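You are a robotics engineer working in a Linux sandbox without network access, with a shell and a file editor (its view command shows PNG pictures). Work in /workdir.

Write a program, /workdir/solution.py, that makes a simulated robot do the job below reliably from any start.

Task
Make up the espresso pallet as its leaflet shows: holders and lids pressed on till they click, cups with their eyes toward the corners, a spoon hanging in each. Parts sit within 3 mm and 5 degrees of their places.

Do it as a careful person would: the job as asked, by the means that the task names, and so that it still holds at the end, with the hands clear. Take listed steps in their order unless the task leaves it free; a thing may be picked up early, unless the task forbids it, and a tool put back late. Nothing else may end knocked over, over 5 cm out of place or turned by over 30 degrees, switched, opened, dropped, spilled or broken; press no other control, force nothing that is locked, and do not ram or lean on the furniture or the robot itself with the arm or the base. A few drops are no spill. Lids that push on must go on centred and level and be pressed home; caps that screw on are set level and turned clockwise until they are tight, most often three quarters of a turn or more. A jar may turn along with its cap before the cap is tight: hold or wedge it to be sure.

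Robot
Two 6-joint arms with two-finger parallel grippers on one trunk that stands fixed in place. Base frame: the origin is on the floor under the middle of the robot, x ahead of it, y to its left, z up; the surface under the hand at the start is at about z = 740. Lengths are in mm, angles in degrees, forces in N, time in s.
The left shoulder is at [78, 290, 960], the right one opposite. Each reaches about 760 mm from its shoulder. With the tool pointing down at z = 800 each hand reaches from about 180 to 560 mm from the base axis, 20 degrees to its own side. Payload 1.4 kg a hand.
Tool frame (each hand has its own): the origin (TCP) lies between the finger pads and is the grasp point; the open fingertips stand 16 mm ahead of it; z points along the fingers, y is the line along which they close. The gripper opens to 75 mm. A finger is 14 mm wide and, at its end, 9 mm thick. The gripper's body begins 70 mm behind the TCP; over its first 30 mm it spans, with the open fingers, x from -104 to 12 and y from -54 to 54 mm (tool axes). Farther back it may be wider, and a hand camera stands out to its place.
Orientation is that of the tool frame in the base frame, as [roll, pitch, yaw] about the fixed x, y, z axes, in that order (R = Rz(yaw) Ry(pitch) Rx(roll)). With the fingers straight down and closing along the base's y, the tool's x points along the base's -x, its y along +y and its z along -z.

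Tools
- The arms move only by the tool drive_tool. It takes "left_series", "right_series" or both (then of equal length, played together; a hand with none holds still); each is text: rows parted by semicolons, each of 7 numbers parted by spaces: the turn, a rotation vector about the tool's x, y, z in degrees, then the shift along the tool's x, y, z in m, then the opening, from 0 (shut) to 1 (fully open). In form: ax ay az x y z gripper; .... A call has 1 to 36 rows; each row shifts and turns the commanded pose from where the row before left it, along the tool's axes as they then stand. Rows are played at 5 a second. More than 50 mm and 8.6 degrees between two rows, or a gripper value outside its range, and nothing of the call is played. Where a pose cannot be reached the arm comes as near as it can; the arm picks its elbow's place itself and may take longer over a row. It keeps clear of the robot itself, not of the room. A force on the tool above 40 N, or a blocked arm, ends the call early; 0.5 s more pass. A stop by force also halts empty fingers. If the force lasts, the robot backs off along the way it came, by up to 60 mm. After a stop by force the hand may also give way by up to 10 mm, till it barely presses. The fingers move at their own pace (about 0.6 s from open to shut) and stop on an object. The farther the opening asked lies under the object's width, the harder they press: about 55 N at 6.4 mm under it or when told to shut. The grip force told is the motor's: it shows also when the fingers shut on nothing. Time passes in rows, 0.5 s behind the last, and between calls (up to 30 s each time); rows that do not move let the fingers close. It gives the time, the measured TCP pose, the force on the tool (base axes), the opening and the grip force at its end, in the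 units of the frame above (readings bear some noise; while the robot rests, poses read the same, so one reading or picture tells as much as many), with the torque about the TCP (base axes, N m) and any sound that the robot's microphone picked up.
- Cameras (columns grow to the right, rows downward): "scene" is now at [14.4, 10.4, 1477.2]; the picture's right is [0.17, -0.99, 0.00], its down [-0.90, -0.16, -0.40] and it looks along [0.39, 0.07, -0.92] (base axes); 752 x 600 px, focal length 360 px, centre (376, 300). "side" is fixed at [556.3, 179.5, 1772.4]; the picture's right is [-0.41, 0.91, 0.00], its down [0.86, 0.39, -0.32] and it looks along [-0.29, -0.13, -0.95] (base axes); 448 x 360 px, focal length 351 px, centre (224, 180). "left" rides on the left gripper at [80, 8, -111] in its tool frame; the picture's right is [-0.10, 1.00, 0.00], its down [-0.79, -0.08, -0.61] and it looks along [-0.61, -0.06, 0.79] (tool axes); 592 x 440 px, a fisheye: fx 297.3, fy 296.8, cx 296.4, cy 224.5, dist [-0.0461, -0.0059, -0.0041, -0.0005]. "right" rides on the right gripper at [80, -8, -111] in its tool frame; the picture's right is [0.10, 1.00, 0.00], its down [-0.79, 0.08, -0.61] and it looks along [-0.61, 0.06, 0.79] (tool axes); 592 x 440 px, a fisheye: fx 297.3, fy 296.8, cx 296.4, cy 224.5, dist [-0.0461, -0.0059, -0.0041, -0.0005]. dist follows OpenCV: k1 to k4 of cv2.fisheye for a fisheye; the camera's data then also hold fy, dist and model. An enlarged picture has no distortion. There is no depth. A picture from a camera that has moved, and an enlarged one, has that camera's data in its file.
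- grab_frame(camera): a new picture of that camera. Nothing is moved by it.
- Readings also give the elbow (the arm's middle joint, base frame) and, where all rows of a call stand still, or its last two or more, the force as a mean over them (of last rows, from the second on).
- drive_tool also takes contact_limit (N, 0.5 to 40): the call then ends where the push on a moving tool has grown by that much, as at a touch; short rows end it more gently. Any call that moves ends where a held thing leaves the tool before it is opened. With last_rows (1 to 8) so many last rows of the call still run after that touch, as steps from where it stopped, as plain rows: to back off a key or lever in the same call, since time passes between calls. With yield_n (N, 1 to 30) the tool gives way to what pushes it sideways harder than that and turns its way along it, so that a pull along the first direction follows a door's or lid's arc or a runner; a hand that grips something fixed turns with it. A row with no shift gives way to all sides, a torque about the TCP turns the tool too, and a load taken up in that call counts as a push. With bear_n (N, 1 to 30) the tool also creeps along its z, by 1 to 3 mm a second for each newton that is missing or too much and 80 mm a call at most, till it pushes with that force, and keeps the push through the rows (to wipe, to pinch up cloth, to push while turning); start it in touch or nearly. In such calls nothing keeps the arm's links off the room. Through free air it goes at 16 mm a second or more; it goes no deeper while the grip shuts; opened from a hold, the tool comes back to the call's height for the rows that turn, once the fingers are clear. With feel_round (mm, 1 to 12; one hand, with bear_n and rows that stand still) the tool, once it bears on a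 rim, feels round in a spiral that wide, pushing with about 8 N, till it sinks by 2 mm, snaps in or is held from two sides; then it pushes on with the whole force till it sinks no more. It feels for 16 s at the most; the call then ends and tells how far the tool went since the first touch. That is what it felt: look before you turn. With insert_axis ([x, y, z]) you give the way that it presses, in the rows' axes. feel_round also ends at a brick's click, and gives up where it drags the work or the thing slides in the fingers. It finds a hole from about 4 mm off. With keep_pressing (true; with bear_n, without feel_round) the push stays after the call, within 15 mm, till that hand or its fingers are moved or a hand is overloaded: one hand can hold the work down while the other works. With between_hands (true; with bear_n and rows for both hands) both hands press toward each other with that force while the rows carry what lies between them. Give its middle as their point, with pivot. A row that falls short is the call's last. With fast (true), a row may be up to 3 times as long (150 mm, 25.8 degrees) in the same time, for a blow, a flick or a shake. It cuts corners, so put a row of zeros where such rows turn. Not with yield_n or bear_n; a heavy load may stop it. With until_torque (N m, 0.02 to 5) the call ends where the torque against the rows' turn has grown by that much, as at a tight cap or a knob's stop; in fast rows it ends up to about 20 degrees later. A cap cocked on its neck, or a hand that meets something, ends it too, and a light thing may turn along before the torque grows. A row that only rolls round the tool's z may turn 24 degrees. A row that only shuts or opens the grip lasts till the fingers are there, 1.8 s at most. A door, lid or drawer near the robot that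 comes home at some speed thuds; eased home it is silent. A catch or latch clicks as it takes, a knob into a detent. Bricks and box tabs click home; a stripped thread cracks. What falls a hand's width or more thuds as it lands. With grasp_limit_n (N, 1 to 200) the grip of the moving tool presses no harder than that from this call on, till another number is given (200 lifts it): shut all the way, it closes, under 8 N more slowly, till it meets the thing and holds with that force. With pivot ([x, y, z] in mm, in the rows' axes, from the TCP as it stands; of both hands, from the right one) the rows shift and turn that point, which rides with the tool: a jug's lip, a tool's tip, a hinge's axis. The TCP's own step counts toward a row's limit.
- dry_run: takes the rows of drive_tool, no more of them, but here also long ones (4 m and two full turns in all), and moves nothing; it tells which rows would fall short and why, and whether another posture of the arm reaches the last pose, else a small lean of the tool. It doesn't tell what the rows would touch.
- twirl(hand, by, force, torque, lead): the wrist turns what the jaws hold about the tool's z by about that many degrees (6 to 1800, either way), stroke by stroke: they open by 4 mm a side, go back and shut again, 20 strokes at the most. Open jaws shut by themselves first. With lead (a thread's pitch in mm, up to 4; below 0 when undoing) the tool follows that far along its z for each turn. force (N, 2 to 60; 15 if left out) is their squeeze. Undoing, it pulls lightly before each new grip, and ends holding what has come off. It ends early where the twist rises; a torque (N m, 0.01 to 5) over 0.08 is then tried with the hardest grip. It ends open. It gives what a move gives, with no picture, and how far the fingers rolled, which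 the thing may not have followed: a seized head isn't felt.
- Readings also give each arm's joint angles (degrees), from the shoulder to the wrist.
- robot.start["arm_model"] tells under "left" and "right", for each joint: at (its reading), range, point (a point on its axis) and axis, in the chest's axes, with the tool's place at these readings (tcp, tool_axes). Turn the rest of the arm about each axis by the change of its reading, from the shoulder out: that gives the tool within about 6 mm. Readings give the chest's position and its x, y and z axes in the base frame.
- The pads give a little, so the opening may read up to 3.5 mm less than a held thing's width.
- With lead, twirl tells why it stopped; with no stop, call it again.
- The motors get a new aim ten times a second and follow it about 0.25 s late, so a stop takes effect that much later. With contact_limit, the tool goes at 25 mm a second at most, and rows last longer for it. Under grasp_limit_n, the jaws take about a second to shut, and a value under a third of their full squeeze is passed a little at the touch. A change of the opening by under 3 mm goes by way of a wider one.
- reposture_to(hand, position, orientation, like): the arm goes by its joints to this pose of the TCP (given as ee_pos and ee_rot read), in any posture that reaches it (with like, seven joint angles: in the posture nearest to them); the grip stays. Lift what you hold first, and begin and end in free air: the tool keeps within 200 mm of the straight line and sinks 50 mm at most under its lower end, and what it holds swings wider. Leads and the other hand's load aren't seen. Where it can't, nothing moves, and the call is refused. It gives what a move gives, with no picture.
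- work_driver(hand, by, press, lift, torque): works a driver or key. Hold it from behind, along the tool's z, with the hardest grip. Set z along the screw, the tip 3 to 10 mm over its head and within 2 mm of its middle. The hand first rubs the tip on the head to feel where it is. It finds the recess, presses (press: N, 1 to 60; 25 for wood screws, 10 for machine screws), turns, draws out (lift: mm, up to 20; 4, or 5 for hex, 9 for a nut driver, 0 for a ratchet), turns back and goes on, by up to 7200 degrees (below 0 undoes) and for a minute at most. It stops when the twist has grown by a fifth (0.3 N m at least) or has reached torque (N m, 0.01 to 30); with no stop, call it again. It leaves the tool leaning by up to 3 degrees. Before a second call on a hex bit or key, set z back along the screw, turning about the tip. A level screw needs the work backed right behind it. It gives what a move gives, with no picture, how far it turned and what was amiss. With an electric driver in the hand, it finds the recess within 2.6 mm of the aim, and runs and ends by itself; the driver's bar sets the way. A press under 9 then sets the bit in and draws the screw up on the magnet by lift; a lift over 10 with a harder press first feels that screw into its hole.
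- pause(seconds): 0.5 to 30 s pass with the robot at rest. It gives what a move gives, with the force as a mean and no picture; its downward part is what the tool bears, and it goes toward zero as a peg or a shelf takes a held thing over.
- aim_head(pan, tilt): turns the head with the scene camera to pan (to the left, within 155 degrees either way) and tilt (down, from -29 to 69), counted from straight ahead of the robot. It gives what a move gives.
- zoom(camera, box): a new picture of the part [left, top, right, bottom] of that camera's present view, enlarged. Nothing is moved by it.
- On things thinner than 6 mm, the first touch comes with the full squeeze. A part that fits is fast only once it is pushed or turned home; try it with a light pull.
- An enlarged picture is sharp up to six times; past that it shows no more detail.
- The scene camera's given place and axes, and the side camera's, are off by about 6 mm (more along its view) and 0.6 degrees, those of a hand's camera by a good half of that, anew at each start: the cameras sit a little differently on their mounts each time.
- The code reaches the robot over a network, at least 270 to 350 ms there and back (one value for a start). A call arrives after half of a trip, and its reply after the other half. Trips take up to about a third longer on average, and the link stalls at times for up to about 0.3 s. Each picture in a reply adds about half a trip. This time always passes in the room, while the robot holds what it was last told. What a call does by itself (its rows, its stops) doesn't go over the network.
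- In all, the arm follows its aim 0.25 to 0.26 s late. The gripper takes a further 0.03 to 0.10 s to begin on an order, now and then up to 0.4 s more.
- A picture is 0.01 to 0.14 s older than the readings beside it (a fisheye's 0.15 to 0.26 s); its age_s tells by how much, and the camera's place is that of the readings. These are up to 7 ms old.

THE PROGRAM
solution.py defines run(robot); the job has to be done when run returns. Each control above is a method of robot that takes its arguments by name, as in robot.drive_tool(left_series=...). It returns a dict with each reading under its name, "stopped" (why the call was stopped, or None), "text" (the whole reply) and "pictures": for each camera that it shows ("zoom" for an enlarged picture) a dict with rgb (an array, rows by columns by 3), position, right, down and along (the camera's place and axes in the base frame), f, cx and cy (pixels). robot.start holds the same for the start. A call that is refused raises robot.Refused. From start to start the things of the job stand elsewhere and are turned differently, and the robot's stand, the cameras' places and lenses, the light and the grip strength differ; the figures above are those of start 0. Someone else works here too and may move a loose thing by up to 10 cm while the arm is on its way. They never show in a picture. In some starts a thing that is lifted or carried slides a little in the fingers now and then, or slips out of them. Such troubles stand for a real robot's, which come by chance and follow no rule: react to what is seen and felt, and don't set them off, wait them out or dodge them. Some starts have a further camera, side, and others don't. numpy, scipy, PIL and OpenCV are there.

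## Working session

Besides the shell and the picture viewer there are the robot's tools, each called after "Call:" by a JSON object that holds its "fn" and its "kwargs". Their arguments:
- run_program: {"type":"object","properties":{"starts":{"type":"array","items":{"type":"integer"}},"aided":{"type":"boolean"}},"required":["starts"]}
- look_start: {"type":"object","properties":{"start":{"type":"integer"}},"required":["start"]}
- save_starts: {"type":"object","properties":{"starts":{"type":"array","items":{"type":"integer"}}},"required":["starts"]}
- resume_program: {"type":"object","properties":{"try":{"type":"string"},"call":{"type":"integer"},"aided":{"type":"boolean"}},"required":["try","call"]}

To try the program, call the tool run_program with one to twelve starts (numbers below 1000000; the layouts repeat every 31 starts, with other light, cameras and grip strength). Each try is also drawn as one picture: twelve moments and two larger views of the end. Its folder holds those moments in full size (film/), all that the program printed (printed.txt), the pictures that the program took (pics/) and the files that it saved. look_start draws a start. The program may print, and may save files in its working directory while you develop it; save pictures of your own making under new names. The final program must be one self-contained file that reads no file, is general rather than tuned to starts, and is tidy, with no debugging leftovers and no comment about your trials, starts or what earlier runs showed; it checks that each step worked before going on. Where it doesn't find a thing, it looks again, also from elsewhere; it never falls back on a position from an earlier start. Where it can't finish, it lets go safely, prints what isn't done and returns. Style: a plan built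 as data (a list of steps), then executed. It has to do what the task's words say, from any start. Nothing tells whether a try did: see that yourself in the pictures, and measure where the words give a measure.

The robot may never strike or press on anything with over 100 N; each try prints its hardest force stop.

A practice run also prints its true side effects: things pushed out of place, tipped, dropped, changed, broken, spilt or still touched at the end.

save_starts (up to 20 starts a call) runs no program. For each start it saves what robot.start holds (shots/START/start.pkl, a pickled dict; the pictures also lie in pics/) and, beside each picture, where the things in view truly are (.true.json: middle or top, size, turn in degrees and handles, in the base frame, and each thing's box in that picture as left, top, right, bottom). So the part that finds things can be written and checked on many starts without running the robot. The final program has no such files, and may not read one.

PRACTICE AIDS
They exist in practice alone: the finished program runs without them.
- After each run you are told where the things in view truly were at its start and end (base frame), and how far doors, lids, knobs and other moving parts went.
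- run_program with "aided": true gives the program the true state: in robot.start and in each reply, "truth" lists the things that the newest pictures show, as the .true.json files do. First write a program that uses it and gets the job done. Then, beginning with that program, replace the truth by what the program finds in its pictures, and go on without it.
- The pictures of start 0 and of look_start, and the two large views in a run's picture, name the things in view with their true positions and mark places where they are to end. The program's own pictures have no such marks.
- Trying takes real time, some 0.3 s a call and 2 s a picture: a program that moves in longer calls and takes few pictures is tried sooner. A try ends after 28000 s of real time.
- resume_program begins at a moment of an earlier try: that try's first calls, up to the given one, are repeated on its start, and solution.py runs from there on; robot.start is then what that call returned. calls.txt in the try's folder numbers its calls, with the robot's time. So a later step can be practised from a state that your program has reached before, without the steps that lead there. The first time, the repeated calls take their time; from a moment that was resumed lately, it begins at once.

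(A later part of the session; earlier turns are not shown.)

```bash
cd /workdir; cat src/h_work.py
```

```text
# ---------------------------------------------------------------- seeing from close by

class Eyes:
    """Finds parts, standing or held, with a hand's camera."""

    def __init__(self, bench):
        self.bench = bench

    def take_bearings(self, arm, picture):
        """Finds where the camera is among the things, and so how far the arm's readings are off."""
        eye = picture.pose[:3, 3]
        near = [part for part in self.bench.parts if part.kind in (PLATE, HOLDER, CUP, LID)
                and norm(part.middle - eye) < 420]
        if not near:
            return
        frame = shift(*picture.on_level(picture.centre - [0, 120], TABLE))
        model = [piece for part in near for piece in moved(part.kind.body, inv(frame) @ part.pose)]
        hiders = arm.hiders() + self.bench.board
        fit = best_shift(picture, model, turns_of(frame, (0, -3, 3, -6, 6)),
                         48 if len(arm.views) < 2 else 24, hiders)
        for reach in (14, 6):
            fit = picture.fit(model, fit.pose, (15, 15, 15, 4, 4, 4), hiders, reach)
        if fit.score > 0.5 and fit.matched > 100:
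            arm.calibrate(frame @ inv(fit.pose) @ picture.pose)

    def sight(self, arm, part, reach, focus=None, afresh=False):
        """Finds a part anew, and before it what it stands on. Returns whether it was seen.

        With `afresh` it is not taken for granted that the part sits as it should.
        """
        kind, focus = part.kind, part.middle if focus is None else focus
        if part.base is None:
            size, tilt = (80, 1.5) if kind in (PLATE, RACK) else (kind.radius + reach + 4, 0.7)
            turns = turns_of(SAME, (0, -3.5, 3.5) if kind is RACK and reach > 10 else (0,))
            part.lost = not self.refit(arm, part, arm.look(focus, size), shift(*focus), reach,
                                       (5, 5, 5, tilt, tilt, 2), afresh, turns)
            if part.lost:
                raise Trouble(f'the {kind.name} is not where it was')
            return True
        self.sight(arm, part.base, reach, focus)
        picture, give = arm.look(part.middle, kind.radius + 8), 2.0 if afresh else 0.2
        if kind is not SPOON:
            return self.refit(arm, part, picture, shift(*part.middle), 4, (2, 2, give, give, give, 2), afresh)
        mouth = shift(z=-HANG)
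        if not afresh and self.refit(arm, part, picture, part.pose @ mouth, 1, (0.4, 0.7, 0.6, 0.7, 0.3, 1), False):
            return True
        part.offset = part.seat
        return self.refit(arm, part, picture, part.pose @ mouth, 3, (0.7, 0.7, 0.5, 2, 2, 4), True,
                          leans(np.arange(-7.5, 8, 2.5), range(-9, 10, 3)))

    def refit(self, arm, part, picture, frame, reach, doubt, afresh, variants=(SAME,)):
        """Fits the part, with all that it carries, to the picture. Returns whether it is there."""
        kind, bench = part.kind, self.bench
        hiders = arm.hiders() + bench.obstacles(*bench.group_of(part))
        doubt = (*doubt[:5], 0.01) if kind.marks else doubt
        fit = locate(picture, bench.model_of(part, 'body'), part.pose, frame, reach, doubt, hiders, variants)
        if not fit.confirms(part.pose):
            return False
        pose = self.turned(picture, part, fit.pose, arm.hiders() + bench.obstacles(part), afresh)
        part.pose = picture.fit(bench.model_of(part, 'whole'), pose, np.minimum(doubt, 2), hiders, 1.5,
                                frame).pose
        return True

    @staticmethod
    def turned(picture, part, pose, hiders, afresh):
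        """The pose, turned as the part's marks show, if they do."""
        for span in (12, part.kind.period / 2)[:1 + afresh] if part.kind.marks else ():
            found = fit_turn(picture, part.kind, pose, span, hiders)
            part.marks_seen = found is not None
            if part.marks_seen:
                return found
        return pose

    def stays(self, arm, part, focus):
        """Whether the part still stands where it did."""
        hiders = arm.hiders() + self.bench.obstacles(*self.bench.group_of(part))
        return self.bench.shows(arm.look(focus, 80), part, self.bench.model_of(part, 'body'), hiders)

    def strays(self, arm, part):
        """How far across the view the part has gone from where it was seen."""
        picture = arm.look(part.middle, part.kind.radius + 14)
        hiders = arm.hiders() + self.bench.obstacles(part, part.base)
        view = unit(part.middle - picture.pose[:3, 3])
        fit = locate(picture, part.kind.body, part.pose, shift(*part.middle), 10, (3, 3, 3, 1, 1, 0.01), hiders)
        return norm(np.cross(view, (fit.pose - part.pose)[:3, 3])) if fit.score > 0.5 else np.inf

    def sight_load(self, arm, give=0.3):
        """Finds how the part lies in the fingers; `give` is how far off that may be, if it has not slid."""
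        part, kind = arm.load, arm.load.kind
        if not arm.holds():
            raise Trouble(f'the {kind.name} has left the fingers')
        picture = arm.look(part.middle, kind.radius + 12)
        hiders = arm.hiders() + self.bench.obstacles(part)
        frame = standing(*apply(arm.pose, [0, 0, 10]), arm.heading)
        doubt = give * np.array([1, 0.5, 1, 0.4, 1, 0.01])
        fit = picture.fit(kind.body, part.pose, doubt, hiders, 2.5, frame)
        if fit.score < 0.93:
            other = self.slid(picture, part, frame, hiders)
            if other.score > max(fit.score + 0.07, 0.62) and other.matched > fit.matched:
                fit, doubt = other, (2, 0.7, 2, 2, 2, 0.01)
        if fit.score < (0.25 if kind is SPOON else 0.45) or fit.matched < 20:
            raise Trouble(f'the {kind.name} does not lie in the fingers as it should')
        pose = self.turned(picture, part, fit.pose, hiders, kind is not CUP)
        part.pose = picture.fit(kind.whole, pose, np.minimum(doubt, 2), hiders, 1.5, frame).pose

    @staticmethod
    def slid(picture, part, frame, hiders):
        """The best fit of a held part that has slid along the pads and swung between them."""
        starts = []
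        for angle in range(-25, 26, 5):
            swung = frame @ turn(1, angle) @ inv(frame) @ part.pose
            start = best_shift(picture, part.kind.body, [swung], 9, hiders, frame[:3, [0, 2, 1]].T, 0.08)
            starts.append((start.score - abs(angle) / 300, angle, start.pose))
        fits = [(picture.fit(part.kind.body, pose, (2, 0.7, 2, 2, 3, 0.01), hiders, 2.5, frame), angle)
                for _, angle, pose in sorted(starts, reverse=True)[:4]]
        return max(fits, key=lambda item: item[0].score - abs(item[1]) / 300)[0]


# ---------------------------------------------------------------- picking up and setting down

CLEAR = {HOLDER: 9.0, CUP: 24.0, LID: 15.0, SPOON: 60.0}        # just over its seat's highest point
NUDGES = ((0, 0), (0, 0), (-1.7, 0), (1.7, 0), (-3.2, 0), (3.2, 0))
TOUCH = 7.0                         # N
PRESSES = (7, 11, 15, 19, 23, 27)
TO_WALL = 2.3                       # from a slot's middle, for the spoon to lie against its outer wall


class Hands:
    """Moves the arms, and the parts with them."""

    def __init__(self, robot, bench):
        self.bench, self.eyes = bench, Eyes(bench)
        self.arms = [Arm(robot, name) for name in SIDES]
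        self.planner = Planner(bench, self.arms)
        self.came_from = None       # where the held part was: (base, offset)
        self.surveyed = set()       # the parts that were checked since a hand last touched any

    def park(self, arm):
        aside = hand_pose((260, 470 * arm.side, 1000), 20 * arm.side)
        if apart(arm.pose, aside) > 40:
            arm.follow(self.planner.way(arm, aside))

    def travel(self, arm, goal):
        for other in self.arms:
            if other is not arm:
                self.park(other)
        arm.follow(self.planner.way(arm, goal))

    def limbs(self):
        return [piece for arm in self.arms for piece in arm.limbs()]

    def calibrate(self, arm):
        """Looks at the bench from several sides to learn how far the arm's readings are off."""
        bench = self.bench
        middle = bench.plate.pose[:3, 3]
        own = np.mean([part.middle for part in bench.parts if part.kind in (HOLDER, CUP, LID)
                       and (part.middle[1] - middle[1]) * arm.side > 0] or [middle], 0)
        shifts = []
        for point, swing, pitch, height in ((middle, 0, 5, 930), (middle, 70, 5, 900), (own, 60, 10, 920),
                                            (own, 0, 30, 930), (own, -65, 0, 900), (middle, -70, -5, 900)):
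            heading = bearing(point - SHOULDER * [1, arm.side, 1]) + swing
            point = np.r_[np.clip(point[0], 320, 460), point[1], height]
            view = self.planner.overlook(arm, point, heading, pitch)
            if view is None:
                continue
            self.travel(arm, view)
            picture = arm.look()
            found, score = arm.find_fingers(picture)
            if score > 0.5:
                shifts.append(found)
                arm.mount_shift = np.median(shifts, 0)
            picture.pose = arm.pose @ arm.mount(arm.errors)
            self.eyes.take_bearings(arm, picture)
        if len(arm.views) < 3:
            raise Trouble(f'the {arm.name} camera does not show the bench as it should')

    def take_hold(self, move):
        """Brings the open hand round the part by sight, and shuts it. Returns how the part lies in it."""
        arm, part, kind = move.arm, move.part, move.part.kind
        arm.opening = opening_for(kind)
        self.surveyed.clear()
        self.travel(arm, raised(part.pose @ move.grasp, HOVER))
        for reach, height, within in ((12, 12, 2), (4, 0, 1.3)):
            if not self.eyes.sight(arm, part, reach) and height:
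                raise Trouble(f'the {kind.name} is not to be seen')
            tool = part.pose @ move.grasp
            arm.settle(raised(tool, arm.pose[2, 3] - tool[2, 3]), 2.5, tries=1)
            arm.settle(raised(tool, height), within)
        arm.grip(kind.force)
        if not -5 < arm.width - kind.width < 3:
            raise Trouble(f'the fingers missed the {kind.name}')
        offset = inv(arm.pose) @ part.pose
        return shift(y=-offset[1, 3]) @ offset

    def pick(self, move):
        arm, part, kind, base = move.arm, move.part, move.part.kind, move.part.base
        offset = self.take_hold(move)
        self.came_from = base, part.seat if base else part.offset
        start, tool = part.pose, arm.pose
        part.base, part.offset, part.handled, arm.load = arm, offset, True, part
        arm.step_to(shift(*start[:3, 2] * LIFTS[kind]) @ tool)
        if base and not self.eyes.stays(arm, base, start[:3, 3]):
            arm.drive([arm.aim_for(tool)], 5, contact_limit=20)
            self.let_go(arm, start, base)
            raise Trouble(f'the {kind.name} does not come out of the {base.kind.name}')
        self.eyes.sight_load(arm, 1 if kind is SPOON else 3)

    def shove(self, move, motion):
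        """Grips a part that is fast on another, and takes both through a small level motion."""
        arm, handle = move.arm, move.part
        offset = self.take_hold(move)
        end, arm.heard, handle.base.handled = motion @ handle.pose @ inv(offset), '', True
        arm.drive([arm.aim_for(end)], 3, 1.5)
        arm.settle(end, 1 if handle.kind is LID else 4)
        handle.base.pose = motion @ handle.base.pose
        handle.fast = 'pop' not in arm.heard
        arm.relax()
        arm.open(loose_opening(handle.kind))
        arm.lift(HOVER)

    def line_up(self, move, nudge):
        """Brings the held part just over its place, by sight."""
        arm, part, kind = move.arm, move.part, move.part.kind
        foot = shift(z=-SPOON_TIP) if kind is SPOON else SAME
        for look in range(4):
            if not self.eyes.sight(arm, move.base, 4 if look else 14, move.goal[:3, 3]) and not look:
                raise Trouble(f'the {move.base.kind.name} is not as it was')
            self.eyes.sight_load(arm)
            self.check_room(move)
            over = move.goal @ shift(*nudge, CLEAR[kind])
            miss = to_twist(inv(over @ foot) @ part.pose @ foot)
            tool = over @ inv(part.offset)
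            if miss[2] > 3:
                arm.settle(raised(tool, miss[2]), 2.5, tries=1)
            arm.step_to(raised(tool, 2 * (miss[2] > 8)))
            if arm.push > 2 * TOUCH:
                arm.lift(20)
                raise Trouble(f'the {kind.name} meets something over its place')
            if norm(miss[:2]) < 1.6 and abs(miss[2]) < 4.5 and norm(miss[3:]) < 1.3:
                return

    def check_room(self, move):
        """Makes sure that the hand can still go down with the part, as that now lies in it."""
        arm, part = move.arm, move.part
        tool = raised(move.goal, move.drop) @ inv(part.offset)
        points = apply(tool, hand_skin(loose_opening(part.kind)))
        if arm.room(tool) < 0.5 or gaps(points, nearby(self.bench.obstacles(part), tool)).min() < -1.5:
            raise Trouble(f'the hand has no room with the {part.kind.name} lying so in it')

    def lower(self, move, end, step=2.0):
        """Lowers the part step by step till it bears, snaps or is `end` over its place. Returns its height.

        Only the upward force counts, as that along a stretched arm is mostly the joints' friction.
        A soft wrist gives way before the force shows, so a hand that lags bears too.
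        """
        arm, part = move.arm, move.part
        for _ in range(30):
            height = part.pose[2, 3] - move.goal[2, 3]
            if not arm.holds():
                raise Trouble(f'the {part.kind.name} has left the fingers')
            if 'snap' in arm.heard or height < end + 0.7 or arm.push > TOUCH or arm.lag > 5:
                break
            arm.drive([shift(*move.goal[:3, 2] * -min(step, height - end)) @ arm.aim], 4)
        if arm.push > TOUCH / 2 or arm.lag > 5:
            arm.relax()
        return height

    def touch_down(self, move, depth):
        """Goes down in one run, to `depth` under the part's place at the most, till something is felt."""
        arm = move.arm
        arm.drive([raised(arm.aim, move.goal[2, 3] - depth - move.part.pose[2, 3])], 3, contact_limit=TOUCH)

    @staticmethod
    def press(move):
        """Presses the part home, harder and harder till it snaps."""
        arm, tool = move.arm, move.goal @ inv(move.part.offset)
        for force in PRESSES:
            if 'snap' in arm.heard or 'pop' in arm.heard or apart(arm.pose, tool) > 4.5:
                break
            arm.bear(raised(tool, arm.pose[2, 3] - tool[2, 3]), force)
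        arm.relax()

    def thread(self, move):
        """Feels a spoon's tip into its slot, looks whether it went in, and lowers it on.

        A tip that misses the slot tips the light cup long before a force shows, so the lid is watched.
        """
        arm, part, base = move.arm, move.part, move.base
        lids = [other for other in self.bench.group_of(base) if other.kind is LID]
        for depth in (0.8, 2.5, 4.5, 7.5):
            end = SPOON_TIP - HANG - depth
            if self.lower(move, end, 1.7) > end + 2.5 or any(self.eyes.strays(arm, lid) > 3 for lid in lids):
                return False
        held = part.offset
        self.eyes.sight(arm, base, 4, move.goal[:3, 3])
        self.eyes.sight_load(arm)
        x, y, _ = apply(inv(move.goal) @ part.pose, [0, 0, -SPOON_TIP])
        if abs(x) > 5 or abs(y) > 5.5:
            return False
        part.offset = held
        if self.lower(move, move.drop + 5, 13) > move.drop + 12:
            return False
        arm.step_to(shift(*base.pose[:3, 0] * TO_WALL) @ move.goal @ shift(z=move.drop) @ inv(held))
        return True

    def seat(self, move):
        """Takes the part down into its place. Returns whether it went home."""
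        arm, kind = move.arm, move.part.kind
        arm.heard = ''
        if kind is SPOON:
            return self.thread(move)
        self.touch_down(move, 0 if kind is CUP else 1)
        if kind is CUP:
            return self.lower(move, 1) < 5
        if self.lower(move, 0) < 6:
            self.press(move)
        return 'snap' in arm.heard

    def set_down(self, move):
        arm, part, kind = move.arm, move.part, move.part.kind
        self.travel(arm, raised(move.goal, LIFTS[kind]) @ inv(part.offset))
        if move.base is None:
            self.eyes.sight_load(arm)
            arm.settle(raised(move.goal, 20) @ inv(part.offset), 2)
            arm.heard = ''
            self.touch_down(move, 15)
            self.lower(move, -15)
            return self.let_go(arm, levelled(part.pose, TABLE), None)
        for nudge in NUDGES if kind is SPOON else [(0, 0)] * 3:
            self.line_up(move, nudge)
            if self.seat(move):
                self.let_go(arm, move.goal, move.base)
                part.seat, part.fast = move.offset, arm.heard.rfind('snap') > arm.heard.rfind('pop')
                return None
            arm.lift(move.goal[2, 3] + CLEAR[kind] + 3 - part.pose[2, 3])
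        raise Trouble(f'the {kind.name} does not go home')

    def let_go(self, arm, pose, base):
        part, arm.load = arm.load, None
        arm.open(loose_opening(part.kind))
        part.rest(pose, base)
        arm.lift(HOVER)

    def put_away(self, arm):
        """Tries to set the held part down properly: where it came from, or at another free place."""
        part, solids = arm.load, self.bench.obstacles(arm.load)
        moves = (self.planner.best_move(part, [(0, arm, inv(part.offset))], *place, solids)
                 for place in [self.came_from] + self.planner.rests(part))
        for move in itertools.islice(filter(None, moves), 3):
            try:
                self.set_down(move)
            except Trouble:
                arm.wait()
            if not arm.holds():
                return

    def lay_down(self, arm):
        """Leaves whatever the hand holds on a free place of the table, however it lies in the fingers."""
        part = arm.load
        lowest = apply(arm.pose, np.r_[hand_skin(arm.width), apply(part.offset, part.kind.skin)])[:, 2].min()
        tools = [standing(*spot, yaw) @ shift(*-part.middle[:2], -lowest) @ arm.pose
                 for spot in self.planner.clearings(part) for yaw in range(0, 360, 30)]
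        self.travel(arm, raised(min(tools, key=lambda tool: self.planner.strain(arm, tool, 30), default=arm.pose), 30))
        arm.drive([raised(arm.aim, -50)], 3, contact_limit=TOUCH)
        self.let_go(arm, levelled(part.pose, TABLE), None)
        part.lost = True

    def empty(self, arm):
        """Gets the hand free and clear, whatever it was about."""
        arm.wait()
        part = arm.load
        if arm.holds():
            self.put_away(arm)
        if arm.holds():
            self.lay_down(arm)
        elif arm.load:
            arm.load = None
            part.rest(levelled(part.pose, TABLE), None)
            part.lost = True
        if arm.opening == 0:
            arm.open(min(FULL_OPENING, arm.width + 10))
        self.park(arm)
```

```bash
cd /workdir; cat src/i_run.py src/f_bench.py dev/hooks.py dev/build.py dev/sm.sh
```

```text
# ---------------------------------------------------------------- the job

SEATS = {HOLDER: turn(2, 45), CUP: shift(z=HOLDER_FLOOR),       # in a corner's frame
         LID: shift(z=LID_SEAT), SPOON: HUNG}                   # in the cup's
LIMITS = {HOLDER: (3, 3, 5, 5), CUP: (2.2, 2.5, 2.5, 3.5),      # aside, too high, turned, tilted
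          LID: (3, 3, 5, 5), SPOON: (3, 3, 4.5, 3.8)}
TRIES, MENDS = 9, 3


@dataclass
class Step:
    """See to it that this corner of the plate has its part of this kind, sitting as it should."""
    kind: Kind
    corner: int = 0
    slack: float = 1.0              # the limits are taken so many times

    def __str__(self):
        return 'the plate' if self.kind is PLATE else f'the {self.kind.name} at corner {self.corner + 1}'


def make_plan(bench, planner):
    """The leaflet's steps, corner by corner, and then rounds that set the cups and spoons straight.

    The eye that is easiest to reach gets its spoon last, so that the others may pass through it.
    """
    places = [bench.plate.pose @ corner @ SEATS[CUP] for corner in CORNERS]
    near_first = sorted(range(4), key=lambda corner: places[corner][0, 3])
    built = bench.board + bulk_of(part for part in bench.parts if part.kind not in SEATS)
    built += [piece for place in places for piece in moved(CUP.bulk + moved(LID.bulk, SEATS[LID]), place)]
    hard_first = sorted(range(4), key=lambda corner: -planner.hardship(
        bench.all_of(SPOON), places[corner] @ SEATS[SPOON], built))
    return [Step(HOLDER, near_first[-1]), Step(PLATE),
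            *(Step(HOLDER, corner) for corner in near_first[::-1]),
            *(Step(CUP, corner) for corner in near_first),
            *(Step(LID, corner) for corner in near_first),
            *(Step(SPOON, corner, slack=4) for corner in hard_first),
            *(Step(kind, corner, slack) for slack in (1, 1.15, 1.3)
              for corner in hard_first for kind in (CUP, SPOON))]


class Job:
    """Carries out the steps, and copes with what goes wrong in them."""

    def __init__(self, robot):
        self.bench = Bench(robot)
        self.hands = Hands(robot, self.bench)
        self.arms, self.eyes, self.planner = self.hands.arms, self.hands.eyes, self.hands.planner
        self.faults = {str(Step(kind, corner)): 'is not in place' for kind in SEATS for corner in range(4)}

    def prepare(self):
        """Finds the things, and learns how far the arms' readings are off."""
        bench = self.bench
        for arm in self.arms:
            self.hands.park(arm)
        bench.search(bench.head)
        if bench.plate.lost:
            self.find_lost()
        for arm in self.arms:
            self.hands.calibrate(arm)
        bench.board = moved(BOARD, shift(*np.mean([arm.errors[6:9] for arm in self.arms], 0)))
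        bench.learn_table()
        self.find_lost()

    def find_lost(self):
        """Looks for what is lost: with the head, and then with each hand from several places."""
        bench = self.bench
        for (x, y), arm in itertools.product(((0, 0), (330, 40), (330, 260), (470, 40), (450, 300), (260, 170)),
                                             self.arms):
            if any(part.lost for part in bench.things if part.kind is not LEAFLET):
                view = self.planner.overlook(arm, (x, y * arm.side, 960), 0) if x else None
                if view is not None:
                    self.hands.travel(arm, view)
                    bench.search(arm, arm.hiders(), 0.55)
                bench.search(bench.head, self.hands.limbs(), 0.5 if x > 400 else 0.62)
        if bench.plate.lost:
            raise Trouble('the plate is not to be seen')

    def recover(self):
        """Frees the hands, and finds what has fallen or been moved."""
        for arm in sorted(self.arms, key=lambda a: a.load is None):
            self.hands.empty(arm)
        self.bench.level()
        self.bench.call_roll(self.bench.head, self.hands.limbs())
        self.find_lost()

    def part_at(self, kind, corner):
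        plate = self.bench.plate
        return next((part for part in self.bench.all_of(kind)
                     if part.root is plate and apart(part.pose, plate.pose @ CORNERS[corner]) < 50), None)

    def place_for(self, step):
        """What the step's part is to sit on, and where on that."""
        if step.kind in (HOLDER, CUP):
            return self.bench.plate, CORNERS[step.corner] @ SEATS[step.kind]
        cup = self.part_at(CUP, step.corner)
        if cup is None:
            raise Trouble('its cup is not in place')
        return cup, SEATS[step.kind]

    def survey(self, part):
        """Looks how a part sits on its base, from other sides if need be."""
        seen = False
        for arm, view in itertools.islice(self.planner.lookouts(self.arms, part), 3):
            self.hands.travel(arm, view)
            seen |= self.eyes.sight(arm, part, 14, afresh=True)
            if seen and (part.marks_seen or part.kind is not CUP):
                break
        if not seen and not part.fast:
            part.rest(levelled(part.pose, TABLE), None)
            part.lost = True
            raise Trouble(f'the {part.kind.name} is not in its place')
        self.hands.surveyed.add(part)

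    def inspect(self, step):
        """What is wrong with the step's part, or None."""
        kind = step.kind
        if kind is PLATE:
            clear = self.bench.plate.handled or self.planner.plate_shift() is None
            return None if clear else 'is too near the robot'
        part, seat = self.part_at(kind, step.corner), self.place_for(step)[1]
        if part is None:
            return 'is not in place'
        if part not in self.hands.surveyed:
            self.survey(part)
        if kind in (HOLDER, LID) and not part.fast:
            return 'has not clicked'
        miss = inv(seat) @ part.offset
        x, y, z = apply(miss, [0, 0, kind.middle]) - [0, 0, kind.middle]
        misses = math.hypot(x, y), abs(z), abs(wrap(yaw_of(miss), kind.period)), tilt_of(miss)
        fault = next((f'is {word} by {value:.1f} {measure}' for word, measure, value, limit in zip(
            ('aside', 'too high or low', 'turned', 'tilted'), ('mm', 'mm', 'degrees', 'degrees'),
            misses, LIMITS[kind]) if value > limit * step.slack), None)
        if part.fast:
            part.offset = seat @ turn(2, yaw_of(miss))
        elif kind is CUP and not fault:
            part.offset = seat @ levelled(miss, 0)
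        part.wanted = True
        return fault

    def choose(self, find, *args):
        """The best move that `find` gives and the robot's own body is not in the way of, or None."""
        for _ in range(12):
            move = find(*args)
            blocked = [(move.arm, tool, np.inf) for tool in (move.tools() if move else ())
                       if move.arm.body_room(tool) < 25 and not move.arm.reaches(tool)]
            if not blocked:
                return move
            self.planner.shunned += blocked
        return None

    def shove(self, part, motion):
        """Shifts or turns a part where it stands, by one of the parts that are fast on it."""
        handles = [other for other in self.bench.parts if other.base is part and other.fast]
        move = self.choose(self.planner.best_shove, handles, motion)
        if move is None:
            raise Trouble(f'no hand can shift the {part.kind.name}')
        self.planner.shunned.append((move.arm, move.tools()[0], 1))
        self.hands.shove(move, motion)

    def bring(self, parts, base, seat, wary):
        """Makes the next move that brings one of the parts to its seat. If `wary`, first calls the roll."""
        bench, move = self.bench, parts and self.choose(self.planner.next_move, parts, base, seat)
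        if not move:
            return False
        arm, part, kind, tools = move.arm, move.part, move.part.kind, move.tools()
        try:
            if part not in self.hands.surveyed:
                for _, view in itertools.islice(self.planner.lookouts([arm], part, heading_of(tools[0])), 1):
                    arm.opening = opening_for(kind)
                    self.hands.travel(arm, view)
                    if wary and not (bench.call_roll(arm, arm.hiders())
                                     and bench.call_roll(bench.head, self.hands.limbs())):
                        raise Trouble('something has been moved')
                    before = part.pose
                    self.eyes.sight(arm, part, 14, afresh=part.base is None)
                    if abs(yaw_of(inv(before) @ part.pose)) > 8:
                        return True
            part.wanted = False
            self.hands.pick(move)
            self.hands.set_down(move)
        except Trouble:
            self.planner.shunned.append((arm, tools[arm.load is not None], 2.5))
            raise
        if move.base not in (None, base):
            self.survey(part)
        return True

    def mend(self, step, wary):
        """Makes the next move toward the step's end."""
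        bench, kind = self.bench, step.kind
        if kind is PLATE:
            return self.shove(bench.plate, self.planner.plate_shift())
        there, (base, seat) = self.part_at(kind, step.corner), self.place_for(step)
        if there and kind is CUP and self.part_at(LID, step.corner):
            return self.shove(there, levelled(base.pose @ seat, 0) @ inv(levelled(there.pose, 0)))
        free = [there] if there else [part for part in bench.all_of(kind) if not part.wanted]
        if not (self.bring(free, base, seat, wary)
                or (kind is SPOON and not there and self.bring(bench.all_of(kind), base, seat, wary))):
            raise Trouble(f'no {kind.name} can be brought there')
        return None

    def carry_out(self, step):
        """Checks and mends till the step is done. Returns whether the next steps can follow."""
        troubles, troubled, mends = [], False, 0
        for attempt in range(TRIES):
            try:
                if troubled:
                    self.recover()
                troubled = False
                self.bench.level()
                self.faults[str(step)] = 'could not be checked'
                fault = self.faults[str(step)] = self.inspect(step)
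                there = self.part_at(step.kind, step.corner)
                if not fault or mends == MENDS or (there and there.fast) or attempt == TRIES - 1:
                    break
                mends += there is not None
                self.bench.level()
                self.mend(step, wary=attempt < 3)
            except Trouble as trouble:
                print(f'Trouble with {step}: {trouble}.')
                troubles.append(str(trouble))
                troubled = True
                if troubles[-3:] == troubles[-1:] * 3:
                    break
        if troubled:
            self.recover()
        return step.kind in (PLATE, SPOON) or self.part_at(step.kind, step.corner) is not None

    def finish(self):
        """Lets go of whatever is held, takes the hands away, and tells how things stand."""
        for arm in sorted(self.arms, key=lambda a: a.load is None):
            try:
                self.hands.empty(arm)
            except Trouble as trouble:
                print(f'The {arm.name} arm could not be taken away: {trouble}.')
        faults = [f'{what} {fault}' for what, fault in self.faults.items() if fault and what != str(Step(PLATE))]
        print('Not done: ' + '; '.join(faults) + '.' if faults else 'The pallet is made up.')


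def run(robot):
    job = Job(robot)
    try:
        job.prepare()
        for step in make_plan(job.bench, job.planner):
            if not job.carry_out(step):
                raise Trouble(f'{step} could not be placed')
    except Trouble as trouble:
        print(f'Stopped: {trouble}.')
    job.finish()
# ---------------------------------------------------------------- what is on the bench

def set_down(pose, height, eye=None):
    """The pose, brought to that height: along the line of sight from `eye`, or straight."""
    way = np.array([0, 0, 1.0]) if eye is None else pose[:3, 3] - eye
    return shift(*way * (height - pose[2, 3]) / way[2]) @ pose


class Bench:
    """All that is known of the things on the bench."""

    def __init__(self, robot):
        self.head = Head(robot)
        self.things = [Part(kind) for kind in (PLATE, HOLDER, CUP, LID, LEAFLET, RACK)
                       for _ in range(kind.count)]
        self.plate, rack = self.things[0], self.things[-1]
        self.things += [Part(SPOON, slot, rack) for slot in RACK_SLOTS]
        self.board = BOARD
        self.table = None           # planes round the space that is known to be over the table

    @property
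    def parts(self):
        """The things whose places are known."""
        return [part for part in self.things if not part.root.lost]

    @property
    def loose(self):
        return [part for part in self.parts if part.base is None and part.kind is not LEAFLET]

    def all_of(self, kind):
        return [part for part in self.parts if part.kind is kind]

    def obstacles(self, *but):
        return self.board + bulk_of(part for part in self.things if part not in but)

    def group_of(self, part):
        """The part and all that it carries."""
        return [part] + [member for other in self.things if other.base is part
                         for member in self.group_of(other)]

    def model_of(self, part, pieces):
        """The pieces of that name (see Kind) of the part and of all that it carries in a known way."""
        return [piece for member in self.group_of(part)
                if member is part or not (member.kind is SPOON and member.handled)
                for piece in moved(getattr(member.kind, pieces), inv(part.pose) @ member.pose)]

    def level(self):
        """Stands the things on the table again: a tilt or height seen last was the arm's own."""
        for part in self.loose:
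            part.pose = levelled(part.pose, part.kind.foot)

    def free_spots(self, part, step):
        """Places within the arms' reach where a lost part could stand."""
        kind = part.kind
        spots = grid(900, step) + [0, 0, kind.foot]
        spots = spots[spots[:, 0] > BOARD_EDGE[0]]
        if kind.count == 1 and part.offset is not SAME:
            spots = spots[norm(spots[:, :2] - part.pose[:2, 3], axis=1) < 150]
        if kind is PLATE:
            return spots[norm(spots[:, :2], axis=1) < 620]
        spots = spots[norm(spots[:, :2] - self.plate.pose[:2, 3], axis=1) < 560]
        return spots[gaps(spots + [0, 0, 5], bulk_of(self.parts)) > 12]

    def search(self, viewer, hiders=(), least=0.62):
        """Looks for all that is lost, with the head's camera or a hand's; `least` is the score it takes."""
        for kind in (PLATE, HOLDER, CUP, LID, LEAFLET, RACK):
            wanted = [part for part in self.things if part.kind is kind and part.lost]
            if wanted and (kind is PLATE or not self.plate.lost):
                self.search_for(wanted, viewer, list(hiders), least)

    def search_for(self, wanted, viewer, hiders, least):
        """Looks for lost parts of one kind, and takes in what bears a close look."""
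        kind = wanted[0].kind
        step, half = max(3.5, kind.radius / 24), min(kind.period / 2, 90)
        spots = self.free_spots(wanted[0], step)
        picture = viewer.look(spots[::50]) if kind in (PLATE, RACK) else viewer.look()
        yaws = [0] if kind.marks else yaw_of(wanted[0].pose) + np.arange(-half, half, 6.0)
        for guess in candidates(picture, self.model_of(wanted[0], 'rough'), yaws, spots, step):
            if not wanted or (kind is LEAFLET and not self.faces_plate(guess)):
                continue
            close = viewer.look(apply(guess, [0, 0, kind.middle]), kind.radius + 15)
            fit = fit_standing(close, kind, self.model_of(wanted[0], 'body'), guess, 2.5 * step,
                               self.board + bulk_of(self.parts) + hiders)
            if fit.score > least and fit.matched > 35 and apart(fit.pose, guess) < 6 * step:
                eye = close.pose[:3, 3]
                if kind is PLATE and viewer is self.head and self.table is None:
                    self.head.error = raised(self.head.error, kind.foot - fit.pose[2, 3])
                    eye = None
                pose = set_down(fit.pose, kind.foot, eye)
                if kind.count == 1 or self.room_for(kind, pose, self.parts) > -8:
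                    wanted.pop().rest(pose, None)

    @staticmethod
    def room_for(kind, pose, others):
        """How far a part at that pose would keep from the others."""
        return gaps(apply(pose, kind.skin), bulk_of(others)).min()

    def faces_plate(self, leaflet):
        x, y, _ = apply(inv(leaflet), self.plate.pose[:3, 3])
        inside = gaps(np.array([part.middle for part in self.parts]), moved(LEAFLET.bulk, leaflet)) < 0
        return x < -100 and abs(y) < 250 and not inside.any()

    def learn_table(self):
        """The table is taken to go as far as the things stand."""
        feet = [part.pose[:3, 3] for part in self.loose] + list(apply(self.plate.pose, PLATE.skin))
        self.table = ConvexHull(np.vstack([box((x,), (y,), (0, 1000)) for x, y, _ in feet])).equations

    def call_roll(self, viewer, hiders):
        """Marks as lost what should be in view but is not there. Returns whether all was there."""
        picture, before = viewer.look(), len(self.parts)
        for part in self.loose:
            model, hiding = self.model_of(part, 'body'), hiders + self.obstacles(*self.group_of(part))
            whole = len(picture.outline(model, part.pose)[0])
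            if (not picture.shows(picture.project(part.middle), 40)
                    or norm(part.middle - picture.pose[:3, 3]) > (1000 if viewer is self.head else 420)
                    or len(picture.outline(model, part.pose, hiding)[0]) < max(30, 0.6 * whole)):
                continue
            part.lost = not (self.shows(picture, part, model, hiding) or self.shows(
                viewer.look(part.middle, part.kind.radius + 30), part, model, hiding))
        return len(self.parts) == before

    @staticmethod
    def shows(picture, part, model, hiders):
        fit = locate(picture, model, part.pose, shift(*part.middle), 16, (5, 5, 5, 1, 1, 1), hiders)
        return fit.confirms(part.pose)


# ---- development hooks
import pickle,time,os,traceback,builtins
np.set_printoptions(precision=1,suppress=True,linewidth=250)
TMAX=3000; LOGF=open('log.txt','w'); CALL=[0]; LAST={}; TRUTH=[[]]
def log(*a): builtins.print(f"[{CALL[0]}]",*[re.sub(r'\[ +','[',re.sub(r' +',' ',str(x))) for x in a],file=LOGF,flush=True)
def print(*a): log('!!',*a); builtins.print(f'[{CALL[0]}]',*[str(x)[:170] for x in a])
class Spy:
    def __init__(s,r): s.r=r; s.start=r.start; s.Refused=r.Refused
    def __getattr__(s,n):
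        f=getattr(s.r,n)
        def g(**k):
            if LAST.get('t',0)>TMAX or time.process_time()>1100: raise RuntimeError('dev limit')
            r=f(**k); CALL[0]+=1
            if 't' in r: LAST.update(r)
            if 'truth' in r and r.get('pictures'): TRUTH[0]=r['truth']
            odd=[l[:130] for l in r['text'].split('\n') if not re.match(r'(t|left_\w+( \w+)?|right_\w+( \w+)?|chest \w+|head pan, tilt):|\w+ joints allow|stopped in',l)]
            opts={a:b for a,b in k.items() if 'series' not in a}
            h='left' if 'left_series' in k else 'right'
            if n=='drive_tool' and (odd or opts or r['stopped'] or abs(r[h+'_ft_force'][2])>6):
                log('  drive',opts or '','F',r[h+'_ft_force'],'z',r[h+'_ee_pos'][2],'w',r[h+'_grip_width'],re.sub(r'\(\w+ hand\): ','',(r['stopped'] or '')[11:160]).split('changed by as much')[0],odd or '')
            elif 'heard' in r['text']: log('  heard',n,re.findall('heard.*',r['text']))
            if n=='dry_run': log('  dry',r['text'][:90])
            return r
        return g
FITS=[]
_fit=Picture.fit
def _f(s,model,guess,*a,**k):
    f=_fit(s,model,guess,*a,**k); FITS.append(f); return f
Picture.fit=_f
def rel(a,b):
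    t=to_twist(b@inv(a)); t[:3]=b[:3,3]-a[:3,3]; return t
def wrap_method(cls,name,fmt,nf=3):
    f=getattr(cls,name)
    def g(s,*a,**k):
        n=len(FITS); pre=fmt(s,a,k,None,True); r='EXC'
        try: r=f(s,*a,**k)
        finally:
            t=fmt(s,a,k,r,pre)
            if t: log(name,t,' '.join(f'{x.score:.2f}/{x.matched}' for x in FITS[n:][-nf:]) if nf else '')
        return r
    setattr(cls,name,g)
SEEN=[]
def _snap(s,arm,name,pre,post):
    SEEN.append((CALL[0],arm.name,name,arm.pose,arm.width,arm.mount(arm.errors),pre,post.copy(),[(p.kind.name,p.pose.copy()) for p in s.bench.parts],TRUTH[0]))
def _sight(s,a,k,r,pre):
    if pre is True: return a[1].pose.copy()
    _snap(s,a[0],a[1].kind.name,pre,a[1].pose)
    return f'{a[1].kind.name} {r} {a[1].pose[:3,3]} y{yaw_of(a[1].pose):.1f} t{tilt_of(a[1].pose):.1f} d{rel(pre,a[1].pose)[[0,1,2,5]]}'
wrap_method(Eyes,'refit',_sight)
def _load(s,a,k,r,pre):
    L=a[0].load
    if pre is True: return L.pose.copy(),L.offset.copy()
    _snap(s,a[0],'load '+L.kind.name,pre[0],L.pose)
    d=rel(pre[1],L.offset)
    return f'{L.kind.name} {r or ""} w{a[0].width} t{tilt_of(L.pose):.1f} d{d}'+(' SLID' if norm(d[:3])>2.5 or norm(d[3:])>3.5 else '')
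wrap_method(Eyes,'sight_load',_load,4)
wrap_method(Hands,'calibrate',lambda s,a,k,r,pre: 0 if pre is True else f'{len(a[0].views)} e {a[0].errors} m {a[0].mount_shift}',0)
wrap_method(Arm,'settle',lambda s,a,k,r,pre: CALL[0] if pre is True else norm(rel(a[0],s.pose)[:3])>(a[1] if len(a)>1 else 1) and f'n{CALL[0]-pre} miss {rel(a[0],s.pose)}',0)
def _foot(m): return shift(z=-SPOON_TIP) if m.part.kind is SPOON else SAME
wrap_method(Hands,'lower',lambda s,a,k,r,pre: 0 if pre is True else f'{to_twist(inv(a[0].goal@_foot(a[0]))@a[0].part.pose@_foot(a[0]))}',0)
wrap_method(Hands,'seat',lambda s,a,k,r,pre: CALL[0] if pre is True else f'{a[0].part.kind.name} {r} n{CALL[0]-pre}',0)
wrap_method(Eyes,'stays',lambda s,a,k,r,pre: 0 if pre is True else f'{a[1].kind.name} {r}',1)
wrap_method(Hands,'line_up',lambda s,a,k,r,pre: CALL[0] if pre is True else f'n{CALL[0]-pre} {a[1]} {to_twist(inv(a[0].goal@_foot(a[0]))@a[0].part.pose@_foot(a[0]))}',0)
def hp(g): return f"h{wrap(heading_of(g)):.0f} p{math.degrees(-math.asin(g[2,0])):.0f}"
wrap_method(Job,'choose',lambda s,a,k,r,pre: 0 if pre is True else (f'==== {a[0].__name__[5:]} {r.arm.name} {r.part.kind.name} {r.part.pose[:2,3]} {hp(r.grasp)} -> {r.goal[:3,3]} H{wrap(heading_of(r.tools()[1])-yaw_of(r.base.pose if r.base else SAME)):.0f} base {r.base and r.base.kind.name} drop {r.drop} cost {r.cost:.1f} t{LAST.get("t")} cpu{time.process_time():.0f}' if r and r!='EXC' else '==== None'),0)
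wrap_method(Hands,'shove',lambda s,a,k,r,pre: 0 if pre is True else f'{to_twist(a[1])[5]:.1f} fast {a[0].part.fast}',0)
_bed=Hands.bed
def _b(m):
    _bed(m); log('bed',to_twist(inv(m.goal)@m.part.pose),'w',m.arm.width,'F',m.arm.push)
Hands.bed=staticmethod(_b)
wrap_method(Bench,'call_roll',lambda s,a,k,r,pre: 0 if pre is True else r is not True and f'{type(a[0]).__name__} lost {[(p.kind.name,p.pose[:2,3].round()) for p in s.things if p.lost]}')
wrap_method(Bench,'search_for',lambda s,a,k,r,pre: list(a[0]) if pre is True else f'{type(a[1]).__name__} {pre[0].kind.name} {[(p.pose[:2,3].round(),round(yaw_of(p.pose))) if not p.lost else None for p in pre]}'.replace('array',''),0)
def tru(p): return [(t['centre'],t['yaw'],t['tilt']) for t in TRUTH[0] if t['name'].endswith(p.kind.name) and norm(np.array(t['centre'][:2])-p.pose[:2,3])<40]
def _insp(s,a,k,r,pre):
    if pre is True: return 0
    p=a[0]; v=apply(inv(p.pose if p.kind is CUP or not p.base else p.base.pose@EYE),min(s.arms,key=lambda x:apart(x.pose,p.pose)).lens.pose[:3,3])
    return f'>>>> {p.kind.name} {r or ""} {to_twist(inv(p.seat)@p.offset)} az{bearing(v):.0f} {"" if p.marks_seen or p.kind is not CUP else "NOMARKS"} fast {p.fast} truth {tru(p)} {[t["yaw"] for t in TRUTH[0] if "plate" in t["name"]]}'
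wrap_method(Job,'survey',_insp,1)
wrap_method(Job,'inspect',lambda s,a,k,r,pre: 0 if pre is True else r and r!='is not in place' and f'>>>> FAULT {a[0]} {r}',0)
def dump(): pickle.dump(SEEN,open('seen.pkl','wb'))
KINDS={k.name:k for k in (HOLDER,CUP,LID,SPOON,RACK,PLATE,LEAFLET)}
class _P(pickle.Pickler):
    def persistent_id(s,o):
        if isinstance(o,Kind): return ('kind',o.name)
        if isinstance(o,Spy): return ('robot',0)
        if isinstance(o,type) and globals().get(o.__name__) is o: return ('class',o.__name__)
def save(J):
    with open(f'ck{CALL[0]}.pkl','wb') as f:
        for x in [a.lens for a in J.arms]+[J.bench.head.lens]: x.image=x.image[:2,:2]; x.grains={}; x.blanked=False
        _P(f).dump(J)
def load(path,robot):
    class U(pickle.Unpickler):
        def persistent_load(s,p): return KINDS[p[1]] if p[0]=='kind' else robot if p[0]=='robot' else globals()[p[1]]
    CALL[0]=int(re.findall(r'ck(\d+)',path)[0])
    return U(open(path,'rb')).load()
_carry=Job.carry_out; _plan=make_plan; _run=run; _Job=Job; _finish=Job.finish
def _c(s,step):
    save(s); log('#### checkpoint',s.index,step); r=_carry(s,step); s.index+=1; return r
Job.carry_out=_c
def make_plan(bench,planner):
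    J=JOB[0]
    if not hasattr(J,'plan'): J.plan=_plan(bench,planner); J.index=0
    return J.plan[J.index:]
JOB=[]
def _fin(s):
    _finish(s); s.bench.head.look(s.bench.plate.middle+[0,0,50],130); log('END t',LAST.get('t'),'cpu',time.process_time())
Job.finish=_fin
def _init(s,robot,_i=Job.__init__):
    JOB.append(s)
    if CK: s.__dict__.update(load(CK,robot).__dict__); s.prepare=None; del s.prepare; Job.prepare=lambda s:None
    else: _i(s,robot)
Job.__init__=_init
def run(robot):
    try: _run(Spy(robot))
    except Exception: print(traceback.format_exc()[-160:]); log(traceback.format_exc()[-900:])
    dump()
CK=os.path.exists('/workdir/dev/CK') and open('/workdir/dev/CK').read().strip()
import sys,glob
src=''.join(open(f).read() for f in sorted(glob.glob('/workdir/src/[a-z]_*.py')))
for f in sys.argv[1:]: src+='\n'+open(f).read()
open('/workdir/solution.py','w').write(src.rstrip('\n')+'\n')
#!/bin/bash
# summary of runs
for d in "$@"; do echo "## $d"; grep -E '====|>>>>|!!|SLID|END|seat .*False|stays .*False' /workdir/runs/$d/log.txt | sed -E 's/choose ====/==/; s/(inspect|survey) >>>>/>>/; s/ base [a-z]+//; s/ cpu[0-9]+//; s/ fast (True|False)//; s/Trouble with the//' | grep -vE '>> (holder|lid) None|== .*(holder|cup|lid) .*cost [2-5]\.' | cut -c1-175; done
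```

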